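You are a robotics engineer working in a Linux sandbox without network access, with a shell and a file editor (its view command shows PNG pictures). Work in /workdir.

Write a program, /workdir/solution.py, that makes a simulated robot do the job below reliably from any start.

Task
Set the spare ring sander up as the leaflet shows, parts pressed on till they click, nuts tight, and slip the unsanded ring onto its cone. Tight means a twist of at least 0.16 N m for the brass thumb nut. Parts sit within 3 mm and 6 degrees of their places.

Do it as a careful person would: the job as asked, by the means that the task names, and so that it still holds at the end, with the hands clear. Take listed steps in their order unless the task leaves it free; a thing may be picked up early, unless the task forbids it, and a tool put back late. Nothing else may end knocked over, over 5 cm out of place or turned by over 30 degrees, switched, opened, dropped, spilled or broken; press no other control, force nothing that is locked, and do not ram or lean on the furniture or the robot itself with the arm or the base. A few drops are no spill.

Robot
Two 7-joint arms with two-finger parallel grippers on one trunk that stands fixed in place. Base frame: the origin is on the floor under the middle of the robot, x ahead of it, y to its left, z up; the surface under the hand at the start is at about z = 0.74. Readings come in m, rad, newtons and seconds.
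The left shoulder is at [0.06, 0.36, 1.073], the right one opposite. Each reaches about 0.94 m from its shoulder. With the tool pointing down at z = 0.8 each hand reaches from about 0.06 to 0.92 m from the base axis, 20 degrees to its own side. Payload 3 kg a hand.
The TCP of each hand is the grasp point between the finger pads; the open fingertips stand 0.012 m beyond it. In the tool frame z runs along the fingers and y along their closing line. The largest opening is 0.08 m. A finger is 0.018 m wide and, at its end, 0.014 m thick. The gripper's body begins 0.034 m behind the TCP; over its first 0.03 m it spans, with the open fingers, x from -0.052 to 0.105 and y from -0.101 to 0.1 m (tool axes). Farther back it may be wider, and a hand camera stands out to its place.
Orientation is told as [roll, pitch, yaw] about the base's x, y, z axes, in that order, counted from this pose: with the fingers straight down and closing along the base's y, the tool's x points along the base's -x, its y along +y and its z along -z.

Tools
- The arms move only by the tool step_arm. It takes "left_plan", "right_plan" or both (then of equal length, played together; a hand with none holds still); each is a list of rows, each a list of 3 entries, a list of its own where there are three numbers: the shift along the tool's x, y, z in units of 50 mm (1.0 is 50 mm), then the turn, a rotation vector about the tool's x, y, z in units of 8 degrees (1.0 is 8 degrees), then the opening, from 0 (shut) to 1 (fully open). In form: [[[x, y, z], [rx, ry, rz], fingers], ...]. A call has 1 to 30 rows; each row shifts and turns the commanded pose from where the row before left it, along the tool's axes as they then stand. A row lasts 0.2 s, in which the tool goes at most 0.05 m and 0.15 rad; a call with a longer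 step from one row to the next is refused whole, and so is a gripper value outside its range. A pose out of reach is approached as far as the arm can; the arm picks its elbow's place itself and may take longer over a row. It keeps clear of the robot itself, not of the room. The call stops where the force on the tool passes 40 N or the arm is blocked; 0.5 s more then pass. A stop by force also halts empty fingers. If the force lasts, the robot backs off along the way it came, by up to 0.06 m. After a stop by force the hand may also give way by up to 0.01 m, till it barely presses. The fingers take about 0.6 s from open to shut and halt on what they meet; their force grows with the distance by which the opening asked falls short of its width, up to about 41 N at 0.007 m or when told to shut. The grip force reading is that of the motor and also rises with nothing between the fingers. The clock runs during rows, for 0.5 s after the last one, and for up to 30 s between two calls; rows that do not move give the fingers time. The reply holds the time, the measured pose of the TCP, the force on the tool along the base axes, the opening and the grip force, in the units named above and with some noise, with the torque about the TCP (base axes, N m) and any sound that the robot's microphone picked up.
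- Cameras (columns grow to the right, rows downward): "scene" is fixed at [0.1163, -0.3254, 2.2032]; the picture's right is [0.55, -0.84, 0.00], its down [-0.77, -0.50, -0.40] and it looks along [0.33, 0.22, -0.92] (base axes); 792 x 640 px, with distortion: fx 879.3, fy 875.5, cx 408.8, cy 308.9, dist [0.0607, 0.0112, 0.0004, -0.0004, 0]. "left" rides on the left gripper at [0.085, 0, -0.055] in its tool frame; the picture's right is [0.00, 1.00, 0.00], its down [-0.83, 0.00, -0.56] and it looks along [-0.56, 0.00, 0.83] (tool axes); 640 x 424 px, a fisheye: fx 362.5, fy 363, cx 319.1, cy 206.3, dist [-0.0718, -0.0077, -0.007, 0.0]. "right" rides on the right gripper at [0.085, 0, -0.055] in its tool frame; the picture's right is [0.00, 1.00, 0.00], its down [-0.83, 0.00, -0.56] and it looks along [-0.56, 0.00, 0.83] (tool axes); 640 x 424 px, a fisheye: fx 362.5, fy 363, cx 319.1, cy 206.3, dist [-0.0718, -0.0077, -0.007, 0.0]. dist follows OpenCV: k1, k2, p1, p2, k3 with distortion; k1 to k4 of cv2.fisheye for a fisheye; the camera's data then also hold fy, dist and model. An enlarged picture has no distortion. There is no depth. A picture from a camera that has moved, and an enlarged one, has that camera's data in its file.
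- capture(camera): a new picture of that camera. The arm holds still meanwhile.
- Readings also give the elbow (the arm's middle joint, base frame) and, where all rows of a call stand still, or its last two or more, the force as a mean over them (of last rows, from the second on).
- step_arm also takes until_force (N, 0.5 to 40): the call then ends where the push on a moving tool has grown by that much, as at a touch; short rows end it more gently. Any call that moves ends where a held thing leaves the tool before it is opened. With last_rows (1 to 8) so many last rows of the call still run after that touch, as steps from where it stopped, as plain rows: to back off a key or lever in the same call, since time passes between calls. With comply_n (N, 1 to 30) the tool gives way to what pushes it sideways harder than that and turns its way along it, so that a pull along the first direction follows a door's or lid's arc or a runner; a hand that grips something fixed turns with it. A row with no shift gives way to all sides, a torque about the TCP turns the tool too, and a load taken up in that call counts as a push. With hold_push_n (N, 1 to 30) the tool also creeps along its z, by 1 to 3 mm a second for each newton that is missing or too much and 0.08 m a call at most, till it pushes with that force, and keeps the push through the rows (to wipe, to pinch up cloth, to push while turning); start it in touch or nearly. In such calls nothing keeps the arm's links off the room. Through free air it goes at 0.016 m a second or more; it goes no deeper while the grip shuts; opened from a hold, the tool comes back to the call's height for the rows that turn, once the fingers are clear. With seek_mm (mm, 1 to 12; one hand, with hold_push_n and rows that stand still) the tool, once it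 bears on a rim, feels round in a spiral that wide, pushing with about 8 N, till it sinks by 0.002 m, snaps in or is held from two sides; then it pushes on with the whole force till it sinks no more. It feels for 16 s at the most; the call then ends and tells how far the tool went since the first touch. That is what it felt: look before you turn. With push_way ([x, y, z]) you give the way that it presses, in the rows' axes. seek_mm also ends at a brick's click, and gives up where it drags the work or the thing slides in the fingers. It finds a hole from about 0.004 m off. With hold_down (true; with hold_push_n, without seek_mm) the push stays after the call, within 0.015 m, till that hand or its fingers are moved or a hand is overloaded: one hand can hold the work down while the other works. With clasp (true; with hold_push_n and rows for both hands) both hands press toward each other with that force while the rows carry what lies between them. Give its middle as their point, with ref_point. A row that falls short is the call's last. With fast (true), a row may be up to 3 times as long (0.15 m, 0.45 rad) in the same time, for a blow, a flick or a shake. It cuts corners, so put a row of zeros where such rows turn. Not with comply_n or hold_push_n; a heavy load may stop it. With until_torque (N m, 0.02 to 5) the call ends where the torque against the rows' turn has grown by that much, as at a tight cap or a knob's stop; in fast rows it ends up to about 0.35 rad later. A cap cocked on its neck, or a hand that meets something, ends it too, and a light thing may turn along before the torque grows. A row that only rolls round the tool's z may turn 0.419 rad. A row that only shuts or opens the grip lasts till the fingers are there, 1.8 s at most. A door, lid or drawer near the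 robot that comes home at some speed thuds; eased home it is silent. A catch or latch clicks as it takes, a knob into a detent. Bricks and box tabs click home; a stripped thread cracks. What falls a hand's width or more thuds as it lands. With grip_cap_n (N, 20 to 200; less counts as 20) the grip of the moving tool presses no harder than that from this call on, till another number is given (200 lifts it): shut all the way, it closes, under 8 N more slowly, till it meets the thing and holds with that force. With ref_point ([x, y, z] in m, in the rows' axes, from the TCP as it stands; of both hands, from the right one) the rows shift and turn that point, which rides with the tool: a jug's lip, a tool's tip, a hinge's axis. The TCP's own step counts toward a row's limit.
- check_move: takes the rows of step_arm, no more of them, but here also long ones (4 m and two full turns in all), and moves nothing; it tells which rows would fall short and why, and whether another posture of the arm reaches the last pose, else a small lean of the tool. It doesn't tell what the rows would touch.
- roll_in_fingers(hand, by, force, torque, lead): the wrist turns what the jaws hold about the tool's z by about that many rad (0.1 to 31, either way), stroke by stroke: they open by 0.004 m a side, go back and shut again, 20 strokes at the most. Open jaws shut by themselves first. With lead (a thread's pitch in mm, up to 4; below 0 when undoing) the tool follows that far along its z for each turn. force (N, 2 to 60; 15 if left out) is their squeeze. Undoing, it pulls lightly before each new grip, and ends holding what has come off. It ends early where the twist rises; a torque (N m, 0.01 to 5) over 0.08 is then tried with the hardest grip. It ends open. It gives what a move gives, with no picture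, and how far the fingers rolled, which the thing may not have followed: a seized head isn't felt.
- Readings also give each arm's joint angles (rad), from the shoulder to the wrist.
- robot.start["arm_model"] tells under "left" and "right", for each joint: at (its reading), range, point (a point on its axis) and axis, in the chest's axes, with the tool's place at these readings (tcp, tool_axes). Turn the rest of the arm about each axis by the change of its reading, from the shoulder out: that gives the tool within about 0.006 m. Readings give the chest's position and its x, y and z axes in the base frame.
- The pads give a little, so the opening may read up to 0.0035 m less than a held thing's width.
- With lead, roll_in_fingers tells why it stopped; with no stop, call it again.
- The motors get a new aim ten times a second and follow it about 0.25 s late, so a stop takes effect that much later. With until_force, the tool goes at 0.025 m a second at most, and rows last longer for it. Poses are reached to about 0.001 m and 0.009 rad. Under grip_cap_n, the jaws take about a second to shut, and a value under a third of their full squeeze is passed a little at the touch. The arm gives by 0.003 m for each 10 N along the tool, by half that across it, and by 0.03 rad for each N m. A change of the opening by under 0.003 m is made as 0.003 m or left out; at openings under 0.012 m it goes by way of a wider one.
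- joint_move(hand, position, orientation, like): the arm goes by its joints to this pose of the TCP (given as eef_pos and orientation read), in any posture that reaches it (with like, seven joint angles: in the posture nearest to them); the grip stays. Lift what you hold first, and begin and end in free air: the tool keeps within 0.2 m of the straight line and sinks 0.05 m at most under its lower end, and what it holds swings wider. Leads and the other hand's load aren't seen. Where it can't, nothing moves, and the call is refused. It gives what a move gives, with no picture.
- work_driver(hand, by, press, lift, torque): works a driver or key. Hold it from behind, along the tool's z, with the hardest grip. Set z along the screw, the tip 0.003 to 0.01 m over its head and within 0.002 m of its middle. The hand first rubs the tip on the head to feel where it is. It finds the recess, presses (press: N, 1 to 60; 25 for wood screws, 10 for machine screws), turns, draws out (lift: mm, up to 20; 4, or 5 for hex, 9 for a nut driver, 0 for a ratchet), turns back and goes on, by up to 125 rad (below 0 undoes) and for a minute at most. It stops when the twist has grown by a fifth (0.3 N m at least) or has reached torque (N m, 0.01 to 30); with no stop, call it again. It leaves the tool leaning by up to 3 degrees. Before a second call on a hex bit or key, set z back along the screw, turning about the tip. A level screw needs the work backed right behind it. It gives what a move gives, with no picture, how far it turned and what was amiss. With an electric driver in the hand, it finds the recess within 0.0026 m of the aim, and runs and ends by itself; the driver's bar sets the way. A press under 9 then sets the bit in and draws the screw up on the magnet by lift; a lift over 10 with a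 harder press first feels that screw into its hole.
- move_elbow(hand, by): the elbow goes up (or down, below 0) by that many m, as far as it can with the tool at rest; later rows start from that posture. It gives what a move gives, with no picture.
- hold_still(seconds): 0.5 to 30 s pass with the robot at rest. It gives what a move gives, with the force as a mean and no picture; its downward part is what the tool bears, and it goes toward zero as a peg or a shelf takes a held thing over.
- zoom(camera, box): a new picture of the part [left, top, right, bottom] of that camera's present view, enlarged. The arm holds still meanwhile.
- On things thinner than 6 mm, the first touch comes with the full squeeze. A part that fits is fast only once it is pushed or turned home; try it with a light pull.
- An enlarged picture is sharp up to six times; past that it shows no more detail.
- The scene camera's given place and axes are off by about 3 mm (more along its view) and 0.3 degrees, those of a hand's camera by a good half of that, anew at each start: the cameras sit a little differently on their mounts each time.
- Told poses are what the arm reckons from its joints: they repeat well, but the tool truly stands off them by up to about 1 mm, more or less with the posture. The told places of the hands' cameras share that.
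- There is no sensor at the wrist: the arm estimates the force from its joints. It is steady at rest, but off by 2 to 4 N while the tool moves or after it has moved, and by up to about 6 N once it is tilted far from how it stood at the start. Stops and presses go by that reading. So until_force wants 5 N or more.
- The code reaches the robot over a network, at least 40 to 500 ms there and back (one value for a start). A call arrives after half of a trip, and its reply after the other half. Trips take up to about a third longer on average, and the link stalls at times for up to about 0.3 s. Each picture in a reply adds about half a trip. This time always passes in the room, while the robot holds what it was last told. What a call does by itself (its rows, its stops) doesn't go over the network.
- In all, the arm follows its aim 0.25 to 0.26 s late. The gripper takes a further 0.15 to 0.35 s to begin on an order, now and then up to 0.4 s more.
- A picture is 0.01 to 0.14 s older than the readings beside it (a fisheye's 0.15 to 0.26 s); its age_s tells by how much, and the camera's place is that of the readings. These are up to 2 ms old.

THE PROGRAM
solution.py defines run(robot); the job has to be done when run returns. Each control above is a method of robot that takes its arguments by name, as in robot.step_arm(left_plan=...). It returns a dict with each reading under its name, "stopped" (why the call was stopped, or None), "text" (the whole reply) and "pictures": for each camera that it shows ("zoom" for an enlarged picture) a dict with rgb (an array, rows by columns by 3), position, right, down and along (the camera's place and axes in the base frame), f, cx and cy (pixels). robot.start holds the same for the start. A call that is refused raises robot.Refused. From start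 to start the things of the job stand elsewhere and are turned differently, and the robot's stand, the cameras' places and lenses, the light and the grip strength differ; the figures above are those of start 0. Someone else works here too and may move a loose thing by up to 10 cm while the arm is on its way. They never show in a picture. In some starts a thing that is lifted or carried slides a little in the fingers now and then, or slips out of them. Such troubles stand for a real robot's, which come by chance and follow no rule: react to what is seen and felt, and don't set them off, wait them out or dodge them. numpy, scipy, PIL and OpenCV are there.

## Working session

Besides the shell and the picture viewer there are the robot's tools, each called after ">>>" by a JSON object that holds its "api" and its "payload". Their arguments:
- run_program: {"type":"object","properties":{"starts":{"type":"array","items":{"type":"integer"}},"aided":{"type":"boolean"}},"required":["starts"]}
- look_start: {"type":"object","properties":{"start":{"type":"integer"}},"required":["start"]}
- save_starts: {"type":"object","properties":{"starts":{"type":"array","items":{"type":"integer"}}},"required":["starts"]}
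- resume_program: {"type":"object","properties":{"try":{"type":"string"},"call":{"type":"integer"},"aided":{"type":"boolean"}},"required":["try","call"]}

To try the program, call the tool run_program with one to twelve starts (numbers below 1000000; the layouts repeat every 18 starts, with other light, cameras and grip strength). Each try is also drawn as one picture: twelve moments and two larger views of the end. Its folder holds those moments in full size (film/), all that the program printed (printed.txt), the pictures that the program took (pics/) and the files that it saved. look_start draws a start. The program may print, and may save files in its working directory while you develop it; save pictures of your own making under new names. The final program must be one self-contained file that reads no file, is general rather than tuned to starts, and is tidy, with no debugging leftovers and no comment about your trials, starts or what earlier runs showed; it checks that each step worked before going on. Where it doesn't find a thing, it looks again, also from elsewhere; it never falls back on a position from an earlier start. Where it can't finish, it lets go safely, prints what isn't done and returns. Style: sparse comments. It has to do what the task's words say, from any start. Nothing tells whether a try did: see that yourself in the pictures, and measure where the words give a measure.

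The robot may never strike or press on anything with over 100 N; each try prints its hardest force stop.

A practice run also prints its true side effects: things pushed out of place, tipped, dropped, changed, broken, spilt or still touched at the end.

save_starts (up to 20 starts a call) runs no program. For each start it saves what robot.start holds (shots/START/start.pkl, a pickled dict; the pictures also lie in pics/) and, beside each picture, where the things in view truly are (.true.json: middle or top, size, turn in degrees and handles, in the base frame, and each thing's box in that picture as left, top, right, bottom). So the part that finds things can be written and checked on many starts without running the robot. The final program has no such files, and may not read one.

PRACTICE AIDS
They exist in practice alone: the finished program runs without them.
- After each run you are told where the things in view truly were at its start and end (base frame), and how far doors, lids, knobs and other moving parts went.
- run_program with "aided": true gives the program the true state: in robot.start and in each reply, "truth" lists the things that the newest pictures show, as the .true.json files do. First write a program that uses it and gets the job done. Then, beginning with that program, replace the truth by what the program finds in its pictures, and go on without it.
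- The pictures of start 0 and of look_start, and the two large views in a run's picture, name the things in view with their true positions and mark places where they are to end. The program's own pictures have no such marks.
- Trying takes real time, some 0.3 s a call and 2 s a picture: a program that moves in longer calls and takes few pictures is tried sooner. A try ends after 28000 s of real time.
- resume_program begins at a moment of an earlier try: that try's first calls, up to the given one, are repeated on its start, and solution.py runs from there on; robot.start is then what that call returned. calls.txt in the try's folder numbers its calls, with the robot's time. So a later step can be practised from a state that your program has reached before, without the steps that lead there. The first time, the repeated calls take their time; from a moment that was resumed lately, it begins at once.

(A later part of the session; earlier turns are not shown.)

```bash
cd /workdir && cat src/e_plan.py src/z_dev.py
```

```text
# ---------------------------------------------------------------- planning

class Part:
    def __init__(self, seat):
        self.seat, self.kind = seat, seat.kind
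        self.frame = self.hint = self.site = None
        self.share, self.presses = 1.0, 0
        self.placed = self.fast = self.done = False

    def points(self):
        return apply(self.frame, self.kind.points)


class Bench:
    """What stands where, and the ways through it."""

    def __init__(self):
        self.motor, self.leaflets = pose((0, 0, 0.74)), None
        self.parts = [Part(seat) for seat in SEATS]

    @property
    def level(self):
        return self.motor[2, 3]

    def solids(self, but=None, fixed=(*MOTOR, *RACK, *KEEP_OFF)):
        if self.leaflets is None:
            return []
        parts = [(part.kind.shapes, part.frame) for part in self.parts if part.frame is not None and part is not but]
        return [(fixed, self.motor), *((LEAFLET, frame) for frame in self.leaflets), *parts]

    def room(self, points, radii, solids, within=0.02):
        nearest = np.minimum(points[..., 2] - self.level, within)
        for shapes, frame in solids:
            nearest = np.minimum(nearest, distance(shapes, frame, points, within))
        return (nearest - radii).min(-1)

    def clearance(self, arm, hands, gap, solids):
        """The room that hand and arm keep at each pose, beyond what they need."""
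        wrist, elbow, _ = posture(arm.side, hands)
        links = np.stack([hands[:, :3, 3] - hands[:, :3, 2] * back for back in (0.2, 0.25)]
                         + [wrist + (elbow - wrist) * share for share in (0, 0.2, 0.4, 0.6)], 1)
        return np.minimum(self.room(apply(hands, hand_points(gap)), HAND_ROOM, solids),
                          self.room(links, 0.068, solids, 0.085))

    def route(self, arm, goal):
        """Poses that take the hand and its load to `goal` by the lowest free way."""
        solids, start = self.solids(), arm.aim
        gap = arm.opening if arm.load else max(arm.gap, arm.opening)

        def clearance(hands):
            room = self.clearance(arm, hands, gap, solids)
            if arm.load:
                room = np.minimum(room, self.room(apply(hands @ inverse(arm.grip), arm.load.kind.points), 2 * MM, solids))
            return room

        def above(end, height, draw):
            home = unit((arm.shoulder - end[:3, 3]) * (1, 1, 0))
            return shifted(end, Z * max(0, height - end[2, 3]) + home * draw)

        ends = np.array([start, goal])
        end_room, end_reach = clearance(ends), posture(arm.side, ends)[2].min()
        vias = [[]] + [[above(start, height, draws[0]), above(goal, height, draws[1])]
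                       for draws in ((0, 0), (0.06, 0), (0, 0.06), (0.1, 0.1), (0.22, 0.22))
                       for height in self.level + np.array([0.08, 0.13, 0.19, 0.26, 0.32, 0.4])]
        for wanted, via in itertools.product((10 * MM, 4 * MM, MM), vias):
            for long_way in (False, True):
                corners = [start, *via, goal]
                legs = [(*pair, long_way and k == len(via) // 2) for k, pair in enumerate(zip(corners, corners[1:]))]
                hands = np.vstack([glide(*leg, stride=0.015) for leg in legs])
                if posture(arm.side, hands)[2].min() < min(0, end_reach - 0.05):
                    continue
                away = length(hands[:, None, :3, 3] - ends[:, :3, 3], axis=-1)
                needed = np.minimum(wanted, (end_room + 0.15 * away).min(1) - MM)
                if all((clearance(hands[k::4]) >= needed[k::4]).all() for k in (2, 0, 1, 3) if k < len(hands)):
                    moves = [glide(*leg) for leg in legs if sum(apart(*leg[:2])) > 1e-4]
                    return [hand for move in moves for hand in (*move, move[-1])] or [goal]
        raise Trouble('no free way for the hand')

    def viewpoint(self, arm, points, but=None, axes=None, unlike=None, span=None):
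        """The cost and pose of a good view of the points, with the hand in `axes` if given; `unlike` is an eye
        to keep away from."""
        middle = points.mean(0)
        span = span or max(0.14, 2.5 * length(points - middle, axis=1).max())
        points = points[::len(points) // 40 + 1]
        if axes is None:
            aims = [(0, 0, 1)]
            axes = [leaning(yaw * DEG, tilt * DEG) for yaw in range(0, 360, 30) for tilt in (-20, 0, 17, 34, 50)]
        else:
            aims, axes = [(u, v, 1) for u in (0, -0.35, 0.35) for v in (0, -0.2, -0.36, 0.2)], [axes]
        options = [(pose(middle - each @ apply(CAMERA, unit(np.array([aim])) * span * far)[0], each),
                    2 * (far - 1) + 0.5 * length(aim[:2])) for each in axes for aim in aims for far in (1, 1.3, 1.7)]
        hands, costs = (np.array(each) for each in zip(*options))
        eyes = (hands @ CAMERA)[:, :3, 3]
        costs += 2 * (1 - unit(eyes - middle)[:, 2]) + 2 * length(hands[:, :3, 3] - arm.pose[:3, 3], axis=1)
        costs += 0.3 * length(turn_of(arm.pose[:3, :3].T @ hands[:, :3, :3]), axis=1)
        if unlike is not None:
            costs += 10 * np.maximum(0, 0.5 - length(swing(unit(eyes - middle), unit(unlike - middle)), axis=1))
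        costs[(posture(arm.side, hands)[2] < 0.2) | (hands[:, 2, 3] < self.level + 0.07)] = np.inf
        best = np.inf, None
        for k in np.argsort(costs):
            if costs[k] >= best[0]:
                break
            if self.clearance(arm, hands[k:k + 1], FULL_GAP, self.solids())[0] > 10 * MM:
                hiders = self.solids(but) + hand_solids(hands[k], FULL_GAP)
                cost = costs[k] + 6 * (1 - in_view(points, eyes[k], hiders, 0).mean())
                best = min(best, (cost, hands[k]), key=lambda each: each[0])
        return best

    def stance(self, arms, hands, gap, part, stroke):
        """The first arm and pose from which the hand can come in along `stroke` and touch the part alone."""
        for hand, arm in itertools.product(hands, arms):
            ends = shifted(hand, np.array([0 * stroke, -stroke]))
            if posture(arm.side, ends)[2].min() > 0.3 and self.clearance(arm, ends, gap, self.solids(part)).min() > 0:
                return arm, ends
        raise Trouble('the hand cannot get at it')

    def free_spots(self, part, near):
        """Places on the bench with room round them, those on the way between the points `near` first."""
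        grid = np.array([(x, y, 0) for x in np.arange(-0.34, 0.1, 0.03) for y in np.arange(-0.46, 0.47, 0.03)])
        grid = apply(self.motor, grid)
        size = length(part.kind.points, axis=1).max()
        room = np.min([distance(shapes, frame, grid + Z * height, 0.2) for shapes, frame in self.solids(part)
                       for height in (0.005, 0.088)], axis=0) - size
        costs = sum(length((grid - point)[:, :2], axis=1) for point in near) - 4 * np.minimum(room, 0.09)
        costs += 3 * np.maximum(0, grid[:, 0] - 0.7) + 3 * np.maximum(0, 0.42 - grid[:, 0])
        spots = []
        for k in np.argsort(costs):
            if room[k] > 0.03 and all(length(grid[k] - spot) > 0.1 for spot in spots):
                spots.append(grid[k])
        return spots[:8]


class Choices:
    """What each grip costs an arm with the part at each of `frames`; clashes are looked for only when needed."""

    def __init__(self, bench, arm, part, frames, seated=False, extra=0.0, held=False):
        self.bench, self.arm, self.part, self.frames, self.seated = bench, arm, part, frames, seated
        kind = part.kind
        self.grips, self.widths = (arm.grip[None], [arm.width]) if held else (kind.grips, kind.widths)
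        lean = np.arccos(np.clip(-frames[:, 2, :3] @ self.grips[:, :3, 2].T, -1, 1))
        self.costs = np.full(lean.shape, np.inf)
        rows, columns = np.nonzero(lean < 64 * DEG)
        hands = frames[rows] @ self.grips[columns]
        low = np.minimum((hands[:, 2] @ HAND_CORNERS.T).min(1) - 5 * MM, (hands[:, 2] @ PAD_CORNERS.T).min(1) - MM)
        reach = posture(arm.side, hands)[2]
        costs = 1.5 * lean[rows, columns] ** 2 + 3 * np.maximum(0, 0.6 - reach) + (0 if held else kind.costs[columns] / 2)
        self.costs[rows, columns] = np.where((low > bench.level) & (reach > 0.15), costs, np.inf)
        self.costs += extra
        self.best, self.exits = self.costs.min(0), {}

    def confirm(self, grip):
        """Whether the grip's best frame is known to be free; if not, it is looked into."""
        row = self.costs[:, grip].argmin()
        if (row, grip) in self.exits:
            return True
        room, self.exits[row, grip] = self.way_out(self.frames[row], self.grips[grip], self.widths[grip])
        self.costs[row, grip] += max(0, 1 - room / (3 * MM)) ** 2 if room > 0 else np.inf
        self.best[grip] = self.costs[:, grip].min()
        return False

    def way_out(self, frame, grip, width):
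        """The room left at the grip and on the best way from it, and the poses of that way."""
        bench, arm, kind, seat = self.bench, self.arm, self.part.kind, self.part.seat
        hand, others = frame @ grip, bench.solids(self.part)
        everything = [*others, (kind.shapes, frame)]
        if bench.room(apply(hand, hand_points(width + SPARE)), HAND_ROOM, everything, 6 * MM) <= 0:
            return 0, None
        entry = np.linspace(0, seat.depth + 14 * MM, 6) if self.seated else np.zeros(1)
        hands = shifted(hand, entry[:, None] * (bench.motor[:3, :3] @ seat.way))
        room = bench.clearance(arm, hands, width, others).min() * (posture(arm.side, hands)[2].min() > 0.1)
        back = -hand[:3, 2]
        for out in (Z, back, unit(back * (1, 1, 0) + 0.2 * Z)) if room > 0 else ():
            hands = shifted(hand, np.r_[[0 * Z], Z * 0.01 + np.linspace(0, 0.05, 5)[:, None] * out])
            free = min(room, bench.clearance(arm, hands, width + SPARE, everything).min())
            if free > 0 and posture(arm.side, hands)[2].min() > 0 and (
                    self.seated or bench.room(apply(hands[1:] @ inverse(grip), kind.points), MM, others).min() > 0):
                return free, hands[[0, 1, -1]]
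        return 0, None

    def forbid(self, frame):
        self.costs[(self.frames[:, :3, :3] * frame[:3, :3]).sum((1, 2)) > 2.8] = np.inf
        self.best = self.costs.min(0)

    def chosen(self, grip):
        row = self.costs[:, grip].argmin()
        return self.frames[row], self.exits[row, grip]


class Move:
    """One carry: the arm, its grip, the way out from the part, the part's next frame and the way out from that."""

    def __init__(self, cost, take, put, grip):
        self.cost, self.arm, self.seated, self.width = cost, put.arm, put.seated, put.widths[grip]
        self.grip, self.source = put.grips[grip], take.chosen(grip)[1]
        self.frame, self.target = put.chosen(grip)


def pair_up(take, put, limit=np.inf):
    """The cheapest carry between two sets of choices, or None."""
    while True:
        costs = take.best + put.best
        grip = costs.argmin()
        if costs[grip] >= limit:
            return None
        if take.confirm(grip) and put.confirm(grip):
            return Move(costs[grip], take, put, grip)


def best_of(takes, puts, limit=12):
    best = None
    for take, put in zip(takes, puts):
        best = pair_up(take, put, best.cost if best else limit) or best
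    return best


def plan(bench, arms, part):
    """The next carry for a part: to its seat if one grip serves both ends, else to a better place on the bench;
    None if the hand cannot get at it."""
    kind = part.kind
    goals = bench.motor @ part.seat.frame @ kind.twins
    extra = np.zeros((len(goals), 1))
    if kind.reverse is not None:
        goals, extra = np.r_[goals, goals @ pose(axes=turn(kind.reverse))], np.r_[extra, extra + 3]
    fits = [Choices(bench, arm, part, goals, True, extra + 0.5 * k) for k, arm in enumerate(arms)]

    def grabs(frame):
        return [Choices(bench, arm, part, kind.lying(frame, bench.level) @ kind.twins) for arm in arms]

    def lay(takes, rest, spots, leads_on):
        for place in spots:
            frames, costs = kind.set_down(rest, place)
            puts = [Choices(bench, arm, part, frames, extra=costs[:, None] + 0.5 * k) for k, arm in enumerate(arms)]
            for _ in range(5):
                move = best_of(takes, puts)
                if not move or leads_on(move.frame):
                    break
                for put in puts:
                    put.forbid(move.frame)
                move = None
            if move:
                return move
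        return None

    takes = [Choices(bench, arm, part, part.frame @ kind.twins) for arm in arms]
    move = best_of(takes, fits)
    if not move:
        spots, handiest = bench.free_spots(part, [part.frame[:3, 3], goals[0, :3, 3]]), kind.rests[0]
        move = lay(takes, handiest, spots, lambda frame: best_of(grabs(frame), fits, 3))
        for rest in kind.rests[1:]:
            move = move or lay(takes, rest, spots, lambda frame: lay(grabs(frame), handiest, spots[:3], lambda _: True))
    return move


import os, time, traceback  #DEV
KEEP_ON, SKIP, T0, STATE = True, (), time.time(), dict(t=0, truth=[], pic=0)  #DEV
NAMES = dict(zip((CAPACITOR, COVER, NUT, FLANGE, DRUM, FELT, COLLAR, PAN, TAPER, CONE, CLAMP, RING), ('black capacitor', 'capacitor cover', 'brass thumb nut', 'steel flange', 'emery drum', 'hard felt wheel', 'black locking collar', 'blue dust pan', 'steel taper', 'sandpaper cone', 'brass clamp ring', 'unsanded ring')))  #DEV
def text(x):  #DEV
    if isinstance(x, (list, tuple, np.ndarray)): return '[' + ' '.join(text(e) for e in x) + ']'  #DEV
    return (f'{x:.2f}' if abs(x) < 10 else f'{x:.1f}') if isinstance(x, (float, np.floating)) else str(x)  #DEV
def log(*words, to='log.txt'):  #DEV
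    if STATE['t']: open(to, 'a').write(f"{STATE['t']:.0f} " + ' '.join(text(w) for w in words) + '\n')  #DEV
def describe(h):  #DEV
    lean = swing(-Z, h[:3, 2]); yaw = turn_of(turn(-lean) @ h[:3, :3] @ DOWN)[2]; t = h[:3, :3].T @ lean  #DEV
    return f'{yaw/DEG:.0f}/{t[1]/DEG:.0f}' + (f'/{t[0]/DEG:.0f}' if abs(t[0]) > .02 else '')  #DEV
def trace(arm, reply):  #DEV
    STATE['t'], STATE['truth'] = reply['time_s'], reply.get('truth', STATE['truth'])  #DEV
    STATE['pic'] += STATE['t'] > 0  #DEV
    extra = [l for l in reply['text'].splitlines() if not l.startswith(('left_', 'right_', 'chest', 'time_s', 'stops so far', 'truth')) and 'until_force' not in l]  #DEV
    log(STATE['pic'], arm.name[0], arm.pose[:3, 3] / MM, describe(arm.pose), 'F', arm.force, 'op', arm.opening / MM, 'q', reply[arm.name + '_joint angles'], 'room', posture(arm.side, arm.pose)[2], 'elbow', (posture(arm.side, arm.pose)[1] - reply[arm.name + '_elbow']) / MM, 'W', round(time.time() - T0), extra, to='calls.log')  #DEV
    if any('heard' in l for l in extra): log('HEARD', [l for l in extra if 'heard' in l])  #DEV
    if reply.get('stopped') and 'as much as was asked' not in reply['stopped']: log('STOPPED', reply['stopped'][:150])  #DEV
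def trace_picture(arm, reply, picture):  #DEV
    STATE['truth'] = reply.get('truth', []); STATE['pic'] += 1; picture.number = STATE['pic']  #DEV
    log(STATE['pic'], 'picture', to='calls.log')  #DEV
def audit(pictures, shapes, frame, six, share, sigma):  #DEV
    if not STATE['t']: return  #DEV
    kind = next((k for k in NAMES if k.shapes is shapes), None)  #DEV
    name = kind.name if kind else next(k for k, v in globals().items() if v is shapes)  #DEV
    true = [np.array(t['centre']) - frame[:3, 3] for t in STATE['truth'] if kind and t['name'] == NAMES[kind]]  #DEV
    numbers = [p.number for p in pictures]  #DEV
    log('fit', name, numbers, 'share', share, 'moved', six[:3] / MM, six[3:] / DEG, *(('true-est', min(true, key=length) / MM) if true else ('at', frame[:3, 3] / MM, turn_of(frame)[2] / DEG)))  #DEV
    import json; open('fits.jsonl', 'a').write(json.dumps(dict(name=name, pics=numbers, share=share, sigma=list(map(float, sigma)), frame=frame.tolist(), cams=[p.frame.tolist() for p in pictures], hiders=[[f.tolist() for _, f in p.hiders] for p in pictures], true=(min(true, key=length) + frame[:3, 3]).tolist() if true else None)) + '\n')  #DEV
def hopeless(part, trouble):  #DEV
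    part.troubles = getattr(part, 'troubles', 0) + 1  #DEV
    return KEEP_ON and ('no grip' in str(trouble) or 'not found' in str(trouble) or part.troubles >= 3)  #DEV
def skipped(part):  #DEV
    return part.kind.name in SKIP  #DEV
```

```bash
cd /workdir && cat src/f_job.py; cat dev/build.py; ls dev
```

```text
# ---------------------------------------------------------------- the job

# Places to look at more closely, in the motor's frame.
STATIONS = [(0.1, 0.15), (0.1, 0.4), (-0.1, 0.4), (-0.3, 0.25), (-0.3, -0.05), (-0.3, -0.35), (-0.05, -0.5),
            (-0.05, -0.22), (0.16, -0.05), (-0.08, 0.15)]
SEEN = 0.4


class Job:
    def __init__(self, robot):
        self.robot, self.bench = robot, Bench()
        self.arms = [Arm(robot, 'right'), Arm(robot, 'left')]  # the one at work comes first
        self.overview, self.sites = [], []

    def park(self, arm):
        arm.move(self.bench.route(arm, pose((0.33, 0.56 * arm.side, 1.12), DOWN)))

    def go(self, arm, goal):
        if arm is not self.arms[0]:
            self.park(self.arms[0])
            self.arms.reverse()
        arm.move(self.bench.route(arm, goal), rest=1)

    def view(self, points, arms=None, **options):
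        """Brings a camera to where it sees the points well; gives its arm."""
        views = [(*self.bench.viewpoint(arm, points, **options), arm) for arm in arms or self.arms]
        _, hand, arm = min(views, key=lambda each: each[0] + (each[2] is not self.arms[0]))
        if hand is None:
            raise Trouble('there is no place to see it from')
        arm.gap = FULL_GAP
        self.go(arm, hand)
        return arm

    # ------------------------------------------------------------ finding

    def survey(self):
        bench, (right, left) = self.bench, self.arms
        for x in (0.58, 0.5, 0.66):
            for arm, y in ((left, 0.36), (left, 0), (right, -0.36)):
                self.go(arm, pose((x, y, 1.22), leaning(0, 25 * DEG)) @ pose(-CAMERA[:3, 3]))
                if arm.eye is CAMERA:
                    arm.calibrate()
                self.overview.append(arm.capture())
            if self.find_motor():
                break
        else:
            raise Trouble('the sander was not found')
        for part in bench.parts:
            if part.seat.pocket is not None:
                part.frame = bench.motor @ part.seat.pocket
        self.find_leaflet()
        arm = self.arms[0] if bench.motor[1, 3] < 0.03 else left
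        bench.motor = self.site(arm, TOP, None)
        for part in bench.parts:
            if part.seat.pocket is not None:
                part.frame = bench.motor @ part.seat.pocket
        for part in sorted(bench.parts, key=lambda each: each.kind is not PAN):
            if part.frame is None:
                self.find(part)
        self.overview = []

    def find_motor(self):
        views = [(picture, picture.likeness(GREEN), picture.uncovered([])) for picture in self.overview]
        places = spot(views, np.array((0.065, 0.085)), (0.45, -0.5, 0.85), (0.95, 0.5, 0.85), [0], 5 * MM)
        for (_, place, _), yaw in itertools.product(places[:2], (0, 10, -10, 22, -22, 35, -35)):
            frame = pose((*place[:2], self.bench.level), turn(Z * yaw * DEG))
            frame, _ = locate(self.overview, MOTOR, frame, (15, 15, 1, 0, 0, 4), step=4 * MM)
            frame, share = locate(self.overview, MOTOR, frame, (4, 4, 1, 0, 0, 1.5), step=3 * MM)
            if share > 0.45:
                self.bench.motor, self.bench.leaflets = frame, []
                return True
        return False

    def find_leaflet(self):
        bench = self.bench
        solids, middle = bench.solids(fixed=MOTOR), bench.motor[:3, 3]
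        views = [(picture, picture.likeness(WHITE), picture.uncovered(solids)) for picture in self.overview]
        for _, place, yaw in spot(views, np.array((0.012, 0.21)), middle + (0.03, -0.7, 0), middle + (0.2, 0.2, 0),
                                  np.arange(-12, 13, 3) * DEG)[:1]:
            frame = pose(place - 12 * MM * X, turn(Z * yaw))
            for sigma in ((6, 40, 0, 0, 0, 2), (3, 8, 0, 0, 0, 1)):
                frame, _ = locate(self.overview, LEAFLET_RIM, frame, sigma, hiders=solids, step=8 * MM)
            bench.leaflets.append(frame)

    def site(self, arm, shapes, axes):
        """The motor's frame as this arm finds it from those shapes, with its hand turned much as in `axes`."""
        bench = self.bench
        for known, known_axes, frame in self.sites:
            if known == (arm, shapes) and length(turn_of(known_axes.T @ axes)) < 35 * DEG:
                return frame
        points = apply(bench.motor, skin([shape for shape in shapes if shape is not HUBS], 6 * MM))
        rest = [shape for shape in MOTOR if shape not in shapes]
        pictures, eye = [], None
        for _ in range(2):
            try:
                self.view(points, [arm], axes=axes, unlike=eye)
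            except Trouble:
                self.view(points, [arm], unlike=eye)
            pictures.append(arm.zoom(points, 12 * MM))
            eye = pictures[-1].frame[:3, 3]
        frame, share = locate(pictures, shapes, bench.motor, (2.5, 2.5, 1.5, 0, 0, 0.3),
                              hiders=bench.solids(fixed=rest), step=MM)
        frame = frame if share > SEEN else bench.motor
        if axes is not None:
            self.sites.append(((arm, shapes), axes, frame))
        return frame

    def candidates(self, part, pictures, low, high):
        """Frames in which the part may lie between two corners, as (score, frame), best first."""
        kind, level = part.kind, self.bench.level
        solids = self.bench.solids(part, MOTOR)
        views = [(picture, picture.likeness(kind.colour), picture.uncovered(solids)) for picture in pictures]
        found = []
        for rest in kind.rests:
            points = apply(kind.standing(rest, 0 * Z), kind.points)
            height = level + 0.7 * points[:, 2].max()
            found += [(score, kind.standing(turn(Z * yaw) @ rest, np.r_[place[:2], level])) for score, place, yaw in spot(
                views, np.abs(points[:, :2]).max(0), (*low[:2], height), (*high[:2], height), np.arange(0, 180, 15) * DEG)]
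        return sorted(found, key=lambda each: -each[0])

    def identify(self, part, place, within):
        """Looks closely for the part round a place; gives whether it is there."""
        kind, bench = part.kind, self.bench
        size = length(kind.points, axis=1).max()
        around = np.r_[place[:2], bench.level + 0.015] + np.vstack(circle((0, 0, 0), max(size, within / 2)))
        arm = self.view(around, but=part, span=max(0.2, 2 * within + size))
        found = self.candidates(part, [arm.capture()], place - within, place + within)
        log('local', [(score, frame[:2, 3] / MM) for score, frame in found[:3]])  #DEV
        if not found:
            return False
        starts = [frame for _, frame in found if apart(frame, found[0][1])[0] < 0.015 + size / 2]
        if kind in (TAPER, CONE):
            starts += [pose(frame[:3, 3], turn(Z * np.pi) @ frame[:3, :3]) for frame in starts]
        picture = arm.zoom(apply(starts[0], kind.points), 15 * MM)
        fits = [locate([picture], kind.shapes, frame, (2 + size / MM / 8,) * 2 + (0.7, 0, 0, 8), hiders=bench.solids(part))
                for frame in starts]
        frame, share = max(fits, key=lambda each: each[1])
        if share > SEEN + 0.08:
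            part.frame = label_upright(picture, frame) if kind is CAPACITOR else frame
        return part.frame is not None

    def find(self, part):
        motor, hint, tried = self.bench.motor, part.hint, []
        log('== find', part.kind.name)  #DEV
        part.hint = None
        if hint is not None and self.identify(part, hint, 0.13):
            return
        for station in [None, *STATIONS]:
            if station:
                points = apply(motor, np.vstack(circle((*station, 0.01), 0.06)))
                self.overview.append(self.view(points, but=part, span=0.3).capture())
            found = self.candidates(part, self.overview, motor[:3, 3] - (0.42, 0.62, 0), motor[:3, 3] + (0.26, 0.53, 0))
            log('spots', station, [(score, frame[:2, 3] / MM) for score, frame in found[:3]])  #DEV
            for score, frame in found:
                if score > 0.3 and all(length(frame[:2, 3] - place) > 0.04 for place in tried):
                    tried.append(frame[:2, 3])
                    if self.identify(part, frame[:3, 3], 0.04):
                        return
        raise Trouble('it was not found')

    def lose(self, part, why):
        part.hint, part.frame, part.placed = part.frame[:3, 3], None, False
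        raise Trouble(why)

    # ------------------------------------------------------------ handling

    def take(self, part, move):
        """Grips and lifts the part; gives False if it lies too differently for this move."""
        arm, kind = move.arm, part.kind
        arm.gap = move.width + SPARE
        self.go(arm, move.source[-1])
        picture = arm.zoom(part.points(), 10 * MM)
        frame, share = locate([picture], kind.shapes, part.frame, (3, 3, 0.7, 0, 0, 3), hiders=self.bench.solids(part))
        if share < SEEN:
            self.lose(part, 'it is not where it was')
        frame = label_upright(picture, frame) if kind is CAPACITOR else frame
        shift, angle = apart(frame, part.frame)
        grip, above, hover = frame @ inverse(part.frame) @ move.source
        part.frame = frame
        if shift > 5 * MM or angle > 6 * DEG:
            return False
        arm.move([above], 0.03, rest=1)
        trouble = 'the fingers met something' if arm.approach(grip, 10, 3 * MM) > 1.5 * MM else None
        if not trouble:
            arm.set_gap(0, grip_cap_n=kind.squeeze)
            log('gripped', arm.opening / MM, 'for', move.width / MM)  #DEV
            if -3.5 * MM < arm.opening - move.width < 1.5 * MM:
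                arm.load, arm.width, arm.grip, part.frame = part, move.width, move.grip, None
            else:
                trouble = 'the fingers did not close on it'
                arm.set_gap(move.width + SPARE)
        arm.move([above, hover], 0.02)
        if trouble:
            raise Trouble(trouble)
        return True

    def check_grip(self, arm):
        """Measures how the load sits in the fingers."""
        kind, frame = arm.load.kind, arm.pose @ inverse(arm.grip)
        picture = arm.zoom(apply(frame, kind.points))
        for wide in (1, 3):
            found, share = locate([picture], kind.shapes, frame, (2 * wide, 0.2, 2 * wide, 1, 3 * wide, 1),
                                  picture.hand @ pose(Z * 6 * MM), self.bench.solids(), MM)
            if share > SEEN:
                arm.grip = inverse(found) @ picture.hand
                return True
        return False

    def let_go(self, arm, move):
        part, arm.load = arm.load, None
        part.frame = arm.pose @ inverse(arm.grip)
        arm.set_gap(arm.width + SPARE)
        arm.move(shifted(arm.aim, (move.target[1:] - move.target[0])[:, :3, 3]), 0.02, rest=1)

    def set_down(self, arm, move):
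        part = arm.load
        self.go(arm, move.target[-1])
        self.check_grip(arm)
        arm.move([shifted(move.frame @ arm.grip, Z * 10 * MM)], 0.03, rest=1)
        arm.approach(shifted(move.frame @ arm.grip, -Z * 0.7 * MM), 6)
        self.let_go(arm, move)
        part.frame = part.kind.lying(part.frame, self.bench.level)

    def put_away(self, arm):
        """Lays down whatever the hand holds."""
        part, bench = arm.load, self.bench
        for place, rest in itertools.product(bench.free_spots(part, [arm.pose[:3, 3]]), part.kind.rests):
            frames, costs = part.kind.set_down(rest, place)
            put = Choices(bench, arm, part, frames, extra=costs, held=True)
            move = pair_up(put, put)
            if move:
                return self.set_down(arm, move)
        raise Trouble('there is no place to lay it down')

    def insert(self, arm, move, site):
        part, seat, clicks = arm.load, arm.load.seat, arm.clicks
        frame, way = site @ inverse(self.bench.motor) @ move.frame, site[:3, :3] @ seat.way
        ready = way * (seat.depth + 14 * MM)

        def short():
            return (arm.pose - frame @ arm.grip)[:3, 3] @ way

        self.go(arm, shifted(frame @ arm.grip, ready + site[:3, :3] @ seat.aside))
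        for _ in range(3):
            if not self.check_grip(arm):
                raise Trouble('it is not seen in the fingers')
            home = frame @ arm.grip
            arm.move(shifted(home, np.array([ready, way * (seat.depth + 4 * MM)])), 0.01, rest=1)
            if arm.approach(shifted(home, way * max(seat.depth - 5 * MM, -MM)), 8, MM) < 2.5 * MM and short() > 0:
                arm.approach(shifted(arm.aim, -way * (short() + 1.5 * MM)), 10, 2.5 * MM)
            if short() > 3.5 * MM:
                arm.feel(-way)
                log('felt', short() / MM, (arm.pose - home)[:3, 3] / MM)  #DEV
            if self.check_grip(arm) and short() < 3.5 * MM:
                break
            arm.move([shifted(arm.aim, ready - way * short())], 4 * MM, rest=1)
        else:
            raise Trouble('it does not go on')
        log('in', short() / MM, 'clicks', arm.clicks - clicks)  #DEV
        if seat.clicks and arm.clicks == clicks:
            arm.approach(shifted(arm.aim, -way * (short() + 4 * MM)), min(18, part.kind.squeeze / 2), 0.8 * MM)
        part.placed, part.fast = True, arm.clicks > clicks
        self.let_go(arm, move)

    def carry(self, part):
        move = plan(self.bench, self.arms, part)
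        arm = move.arm
        log('== carry', part.kind.name, arm.name, describe(move.source[0]), '>', describe(move.target[0]), move.seated, move.cost)  #DEV
        site = move.seated and self.site(arm, part.seat.site, move.target[0, :3, :3])
        if self.take(part, move):
            self.insert(arm, move, site) if move.seated else self.set_down(arm, move)

    # ------------------------------------------------------------ making fast

    def proud(self, part):
        """How far the part stands out of its seat."""
        arm, seat = self.arms[0], part.seat
        for look in range(3):
            if look:
                arm = self.view(part.points(), but=part, unlike=(arm.pose @ CAMERA)[:3, 3])
            frame, share = locate([arm.zoom(part.points())], part.kind.shapes, part.frame, (0.7, 0.7, 2.5, 1, 1, 1),
                                  part.frame, self.bench.solids(part), MM)
            if share > SEEN:
                part.frame = frame
                return (inverse(self.bench.motor) @ frame - seat.frame)[:3, 3] @ seat.way
        return self.lose(part, 'it is not on its seat')

    def press(self, part):
        """Presses on the part's back with the fingers until it clicks or, if it has no click, stops."""
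        seat, bench = part.seat, self.bench
        way, gap = bench.motor[:3, :3] @ seat.way, seat.fork * MM
        back = part.frame[:3, 3] + way * part.kind.points[:, 2].max()
        corners = np.array([(x, 7 * MM * (part.kind in (TAPER, CONE)), z) for x in (-9 * MM, 9 * MM) for z in (-2 * MM, 12 * MM)])
        hands = []
        for lean in sorted(itertools.product((0, 7, -7, 15, -15, 28, -28), repeat=2), key=length):
            for yaw in range(0, 360, 90):
                axes = bench.motor[:3, :3] @ turn(np.r_[lean, 0] * DEG) @ leaning(yaw * DEG, 0)
                ahead = corners @ axes.T @ -way
                if abs(axes[:, 1] @ way) < 0.08:
                    hands.append(pose(back - axes @ corners[ahead > ahead.max() - MM].mean(0), axes))
        arm, (touch, ready) = bench.stance(self.arms, hands, gap, part, -way * 12 * MM)
        log('== press', arm.name, describe(touch))  #DEV
        arm.gap, clicks = gap, arm.clicks
        self.go(arm, ready)
        arm.move([shifted(touch, way * 4 * MM)], 0.01)
        for force in (20, 30, 38) if seat.clicks else (8,):
            arm.approach(shifted(touch, -way * (4 + 0.35 * force) * MM), force, 0.8 * MM)
            if arm.clicks > clicks:
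                part.fast = True
                break
            arm.follow([shifted(touch, way * 2 * MM)], 4 * MM, rest=2)
        arm.move([ready, shifted(ready, Z * 0.04)], 0.01, rest=1)

    def tighten(self, part):
        """Runs the nut down its stud until it is tight."""
        bench = self.bench
        middle = np.r_[part.frame[:2, 3], bench.level + 222 * MM]
        for lean, arm in itertools.product(range(0, 14, 2), self.arms):
            out = unit((middle - (0.06, 0.36 * arm.side, 0)) * (1, 1, 0))
            hand = pose(middle, turn(np.cross(out, Z) * lean * DEG) @ leaning(np.arctan2(out[1], out[0]) - arm.side * 45 * DEG, 0))
            if posture(arm.side, shifted(hand, Z * 0.025))[2] > 0.25:
                break
        else:
            raise Trouble('the hand cannot get at it')
        log('== tighten', arm.name, lean)  #DEV
        arm.gap = 24 * MM + SPARE
        self.go(arm, shifted(hand, Z * 0.025))
        for _ in range(5):
            arm.approach(hand, 8, 4 * MM)
            stopped = arm.read(self.robot.roll_in_fingers(hand=arm.name, by=16, torque=0.3, lead=1))
            arm.aim = arm.pose
            log('rolled', stopped, (arm.pose - hand)[:3, 3] / MM)  #DEV
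            arm.set_gap(24 * MM + SPARE)
            if stopped:
                part.fast = 'torque' in stopped
                break
        arm.move([shifted(arm.aim, Z * 0.025)], 0.01, rest=1)
        part.frame[2, 3] = bench.level + 214 * MM

    def secure(self, part):
        """Checks the part on its seat and makes it fast; gives whether it is done."""
        seat, proud = part.seat, self.proud(part)
        log('proud', proud / MM, 'fast', part.fast)  #DEV
        if part.kind is NUT:
            if part.fast and proud < -4 * MM:
                return True
            self.tighten(part)
        elif proud < 2 * MM and (part.fast or not seat.clicks):
            return True
        elif seat.fork is None:
            part.placed = False
        else:
            self.press(part)
        return False

    def mount(self, part):
        for _ in range(12):
            try:
                if self.arms[0].load:
                    self.put_away(self.arms[0])
                if part.frame is None:
                    self.find(part)
                if not part.placed:
                    self.carry(part)
                if part.placed and self.secure(part):
                    part.done = True
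                    return
            except Trouble as trouble:
                log('TROUBLE', part.kind.name, trouble)  #DEV
                if hopeless(part, trouble): break  #DEV
                print(f'{part.kind.name}: {trouble}')
            except Exception:  #DEV
                log('CRASH', traceback.format_exc()); print('CRASH')  #DEV
                if hopeless(part, ''): break  #DEV
        if not KEEP_ON:  #DEV
            raise Trouble(f'the {part.kind.name} could not be fitted')

    def finish(self):
        for arm in self.arms:
            if arm.load:
                self.put_away(arm)
            self.park(arm)


def run(robot):
    job = Job(robot)
    try:
        job.survey()
        for part in job.bench.parts:
            if skipped(part): continue  #DEV
            job.mount(part)
    except (Trouble, robot.Refused) as trouble:
        print('Stopped:', trouble)
    try:
        job.finish()
    except (Trouble, robot.Refused) as trouble:
        print('Could not clear the hands:', trouble)
    left = [part.kind.name for part in job.bench.parts if not part.done]
    print('Not done: ' + ', '.join(left) if left else 'The sander is set up and the ring is on its cone.')
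"""build.py [final] [NAME=value ...] -> solution.py"""
import glob, sys, re
s=''.join(open(f).read() for f in sorted(glob.glob('/workdir/src/?_*.py')))
if 'final' in sys.argv:
    out=[]; lines=s.split('\n')
    for k,l in enumerate(lines):
        if l.endswith('#DEV'): continue
        if k and lines[k-1].endswith(':  #DEV') and lines[k-1].lstrip().startswith('if not KEEP_ON'): l=l[4:]
        out.append(l)
    s='\n'.join(out).rstrip('\n')+'\n'
else:
    s+=''.join(a+'\n' for a in sys.argv[1:] if '=' in a)
compile(s,'solution.py','exec'); open('/workdir/solution.py','w').write(s); print(len(s.split('\n')),'lines')
a.py
build.py
e1.py
e2.py
e3.py
e4.py
e5.py
e6.py
e7.py
e8.py
ev.py
ev2.py
lib0.py
meas.py
mock.py
mont.py
pp.sh
sec.py
show.py
sol.py
t1.py
t10.py
t11.py
t12.py
t13.py
t14.py
t15.py
t16.py
t17.py
t18.py
t19.py
t2.py
t20.py
t21.py
t22.py
t23.py
t24.py
t25.py
t26.py
t27.py
t28.py
t29.py
t3.py
t30.py
t31.py
t32.py
t4.py
t5.py
t6.py
t7.py
t8.py
t9.py
tool.py
tr.py
x1.py
```

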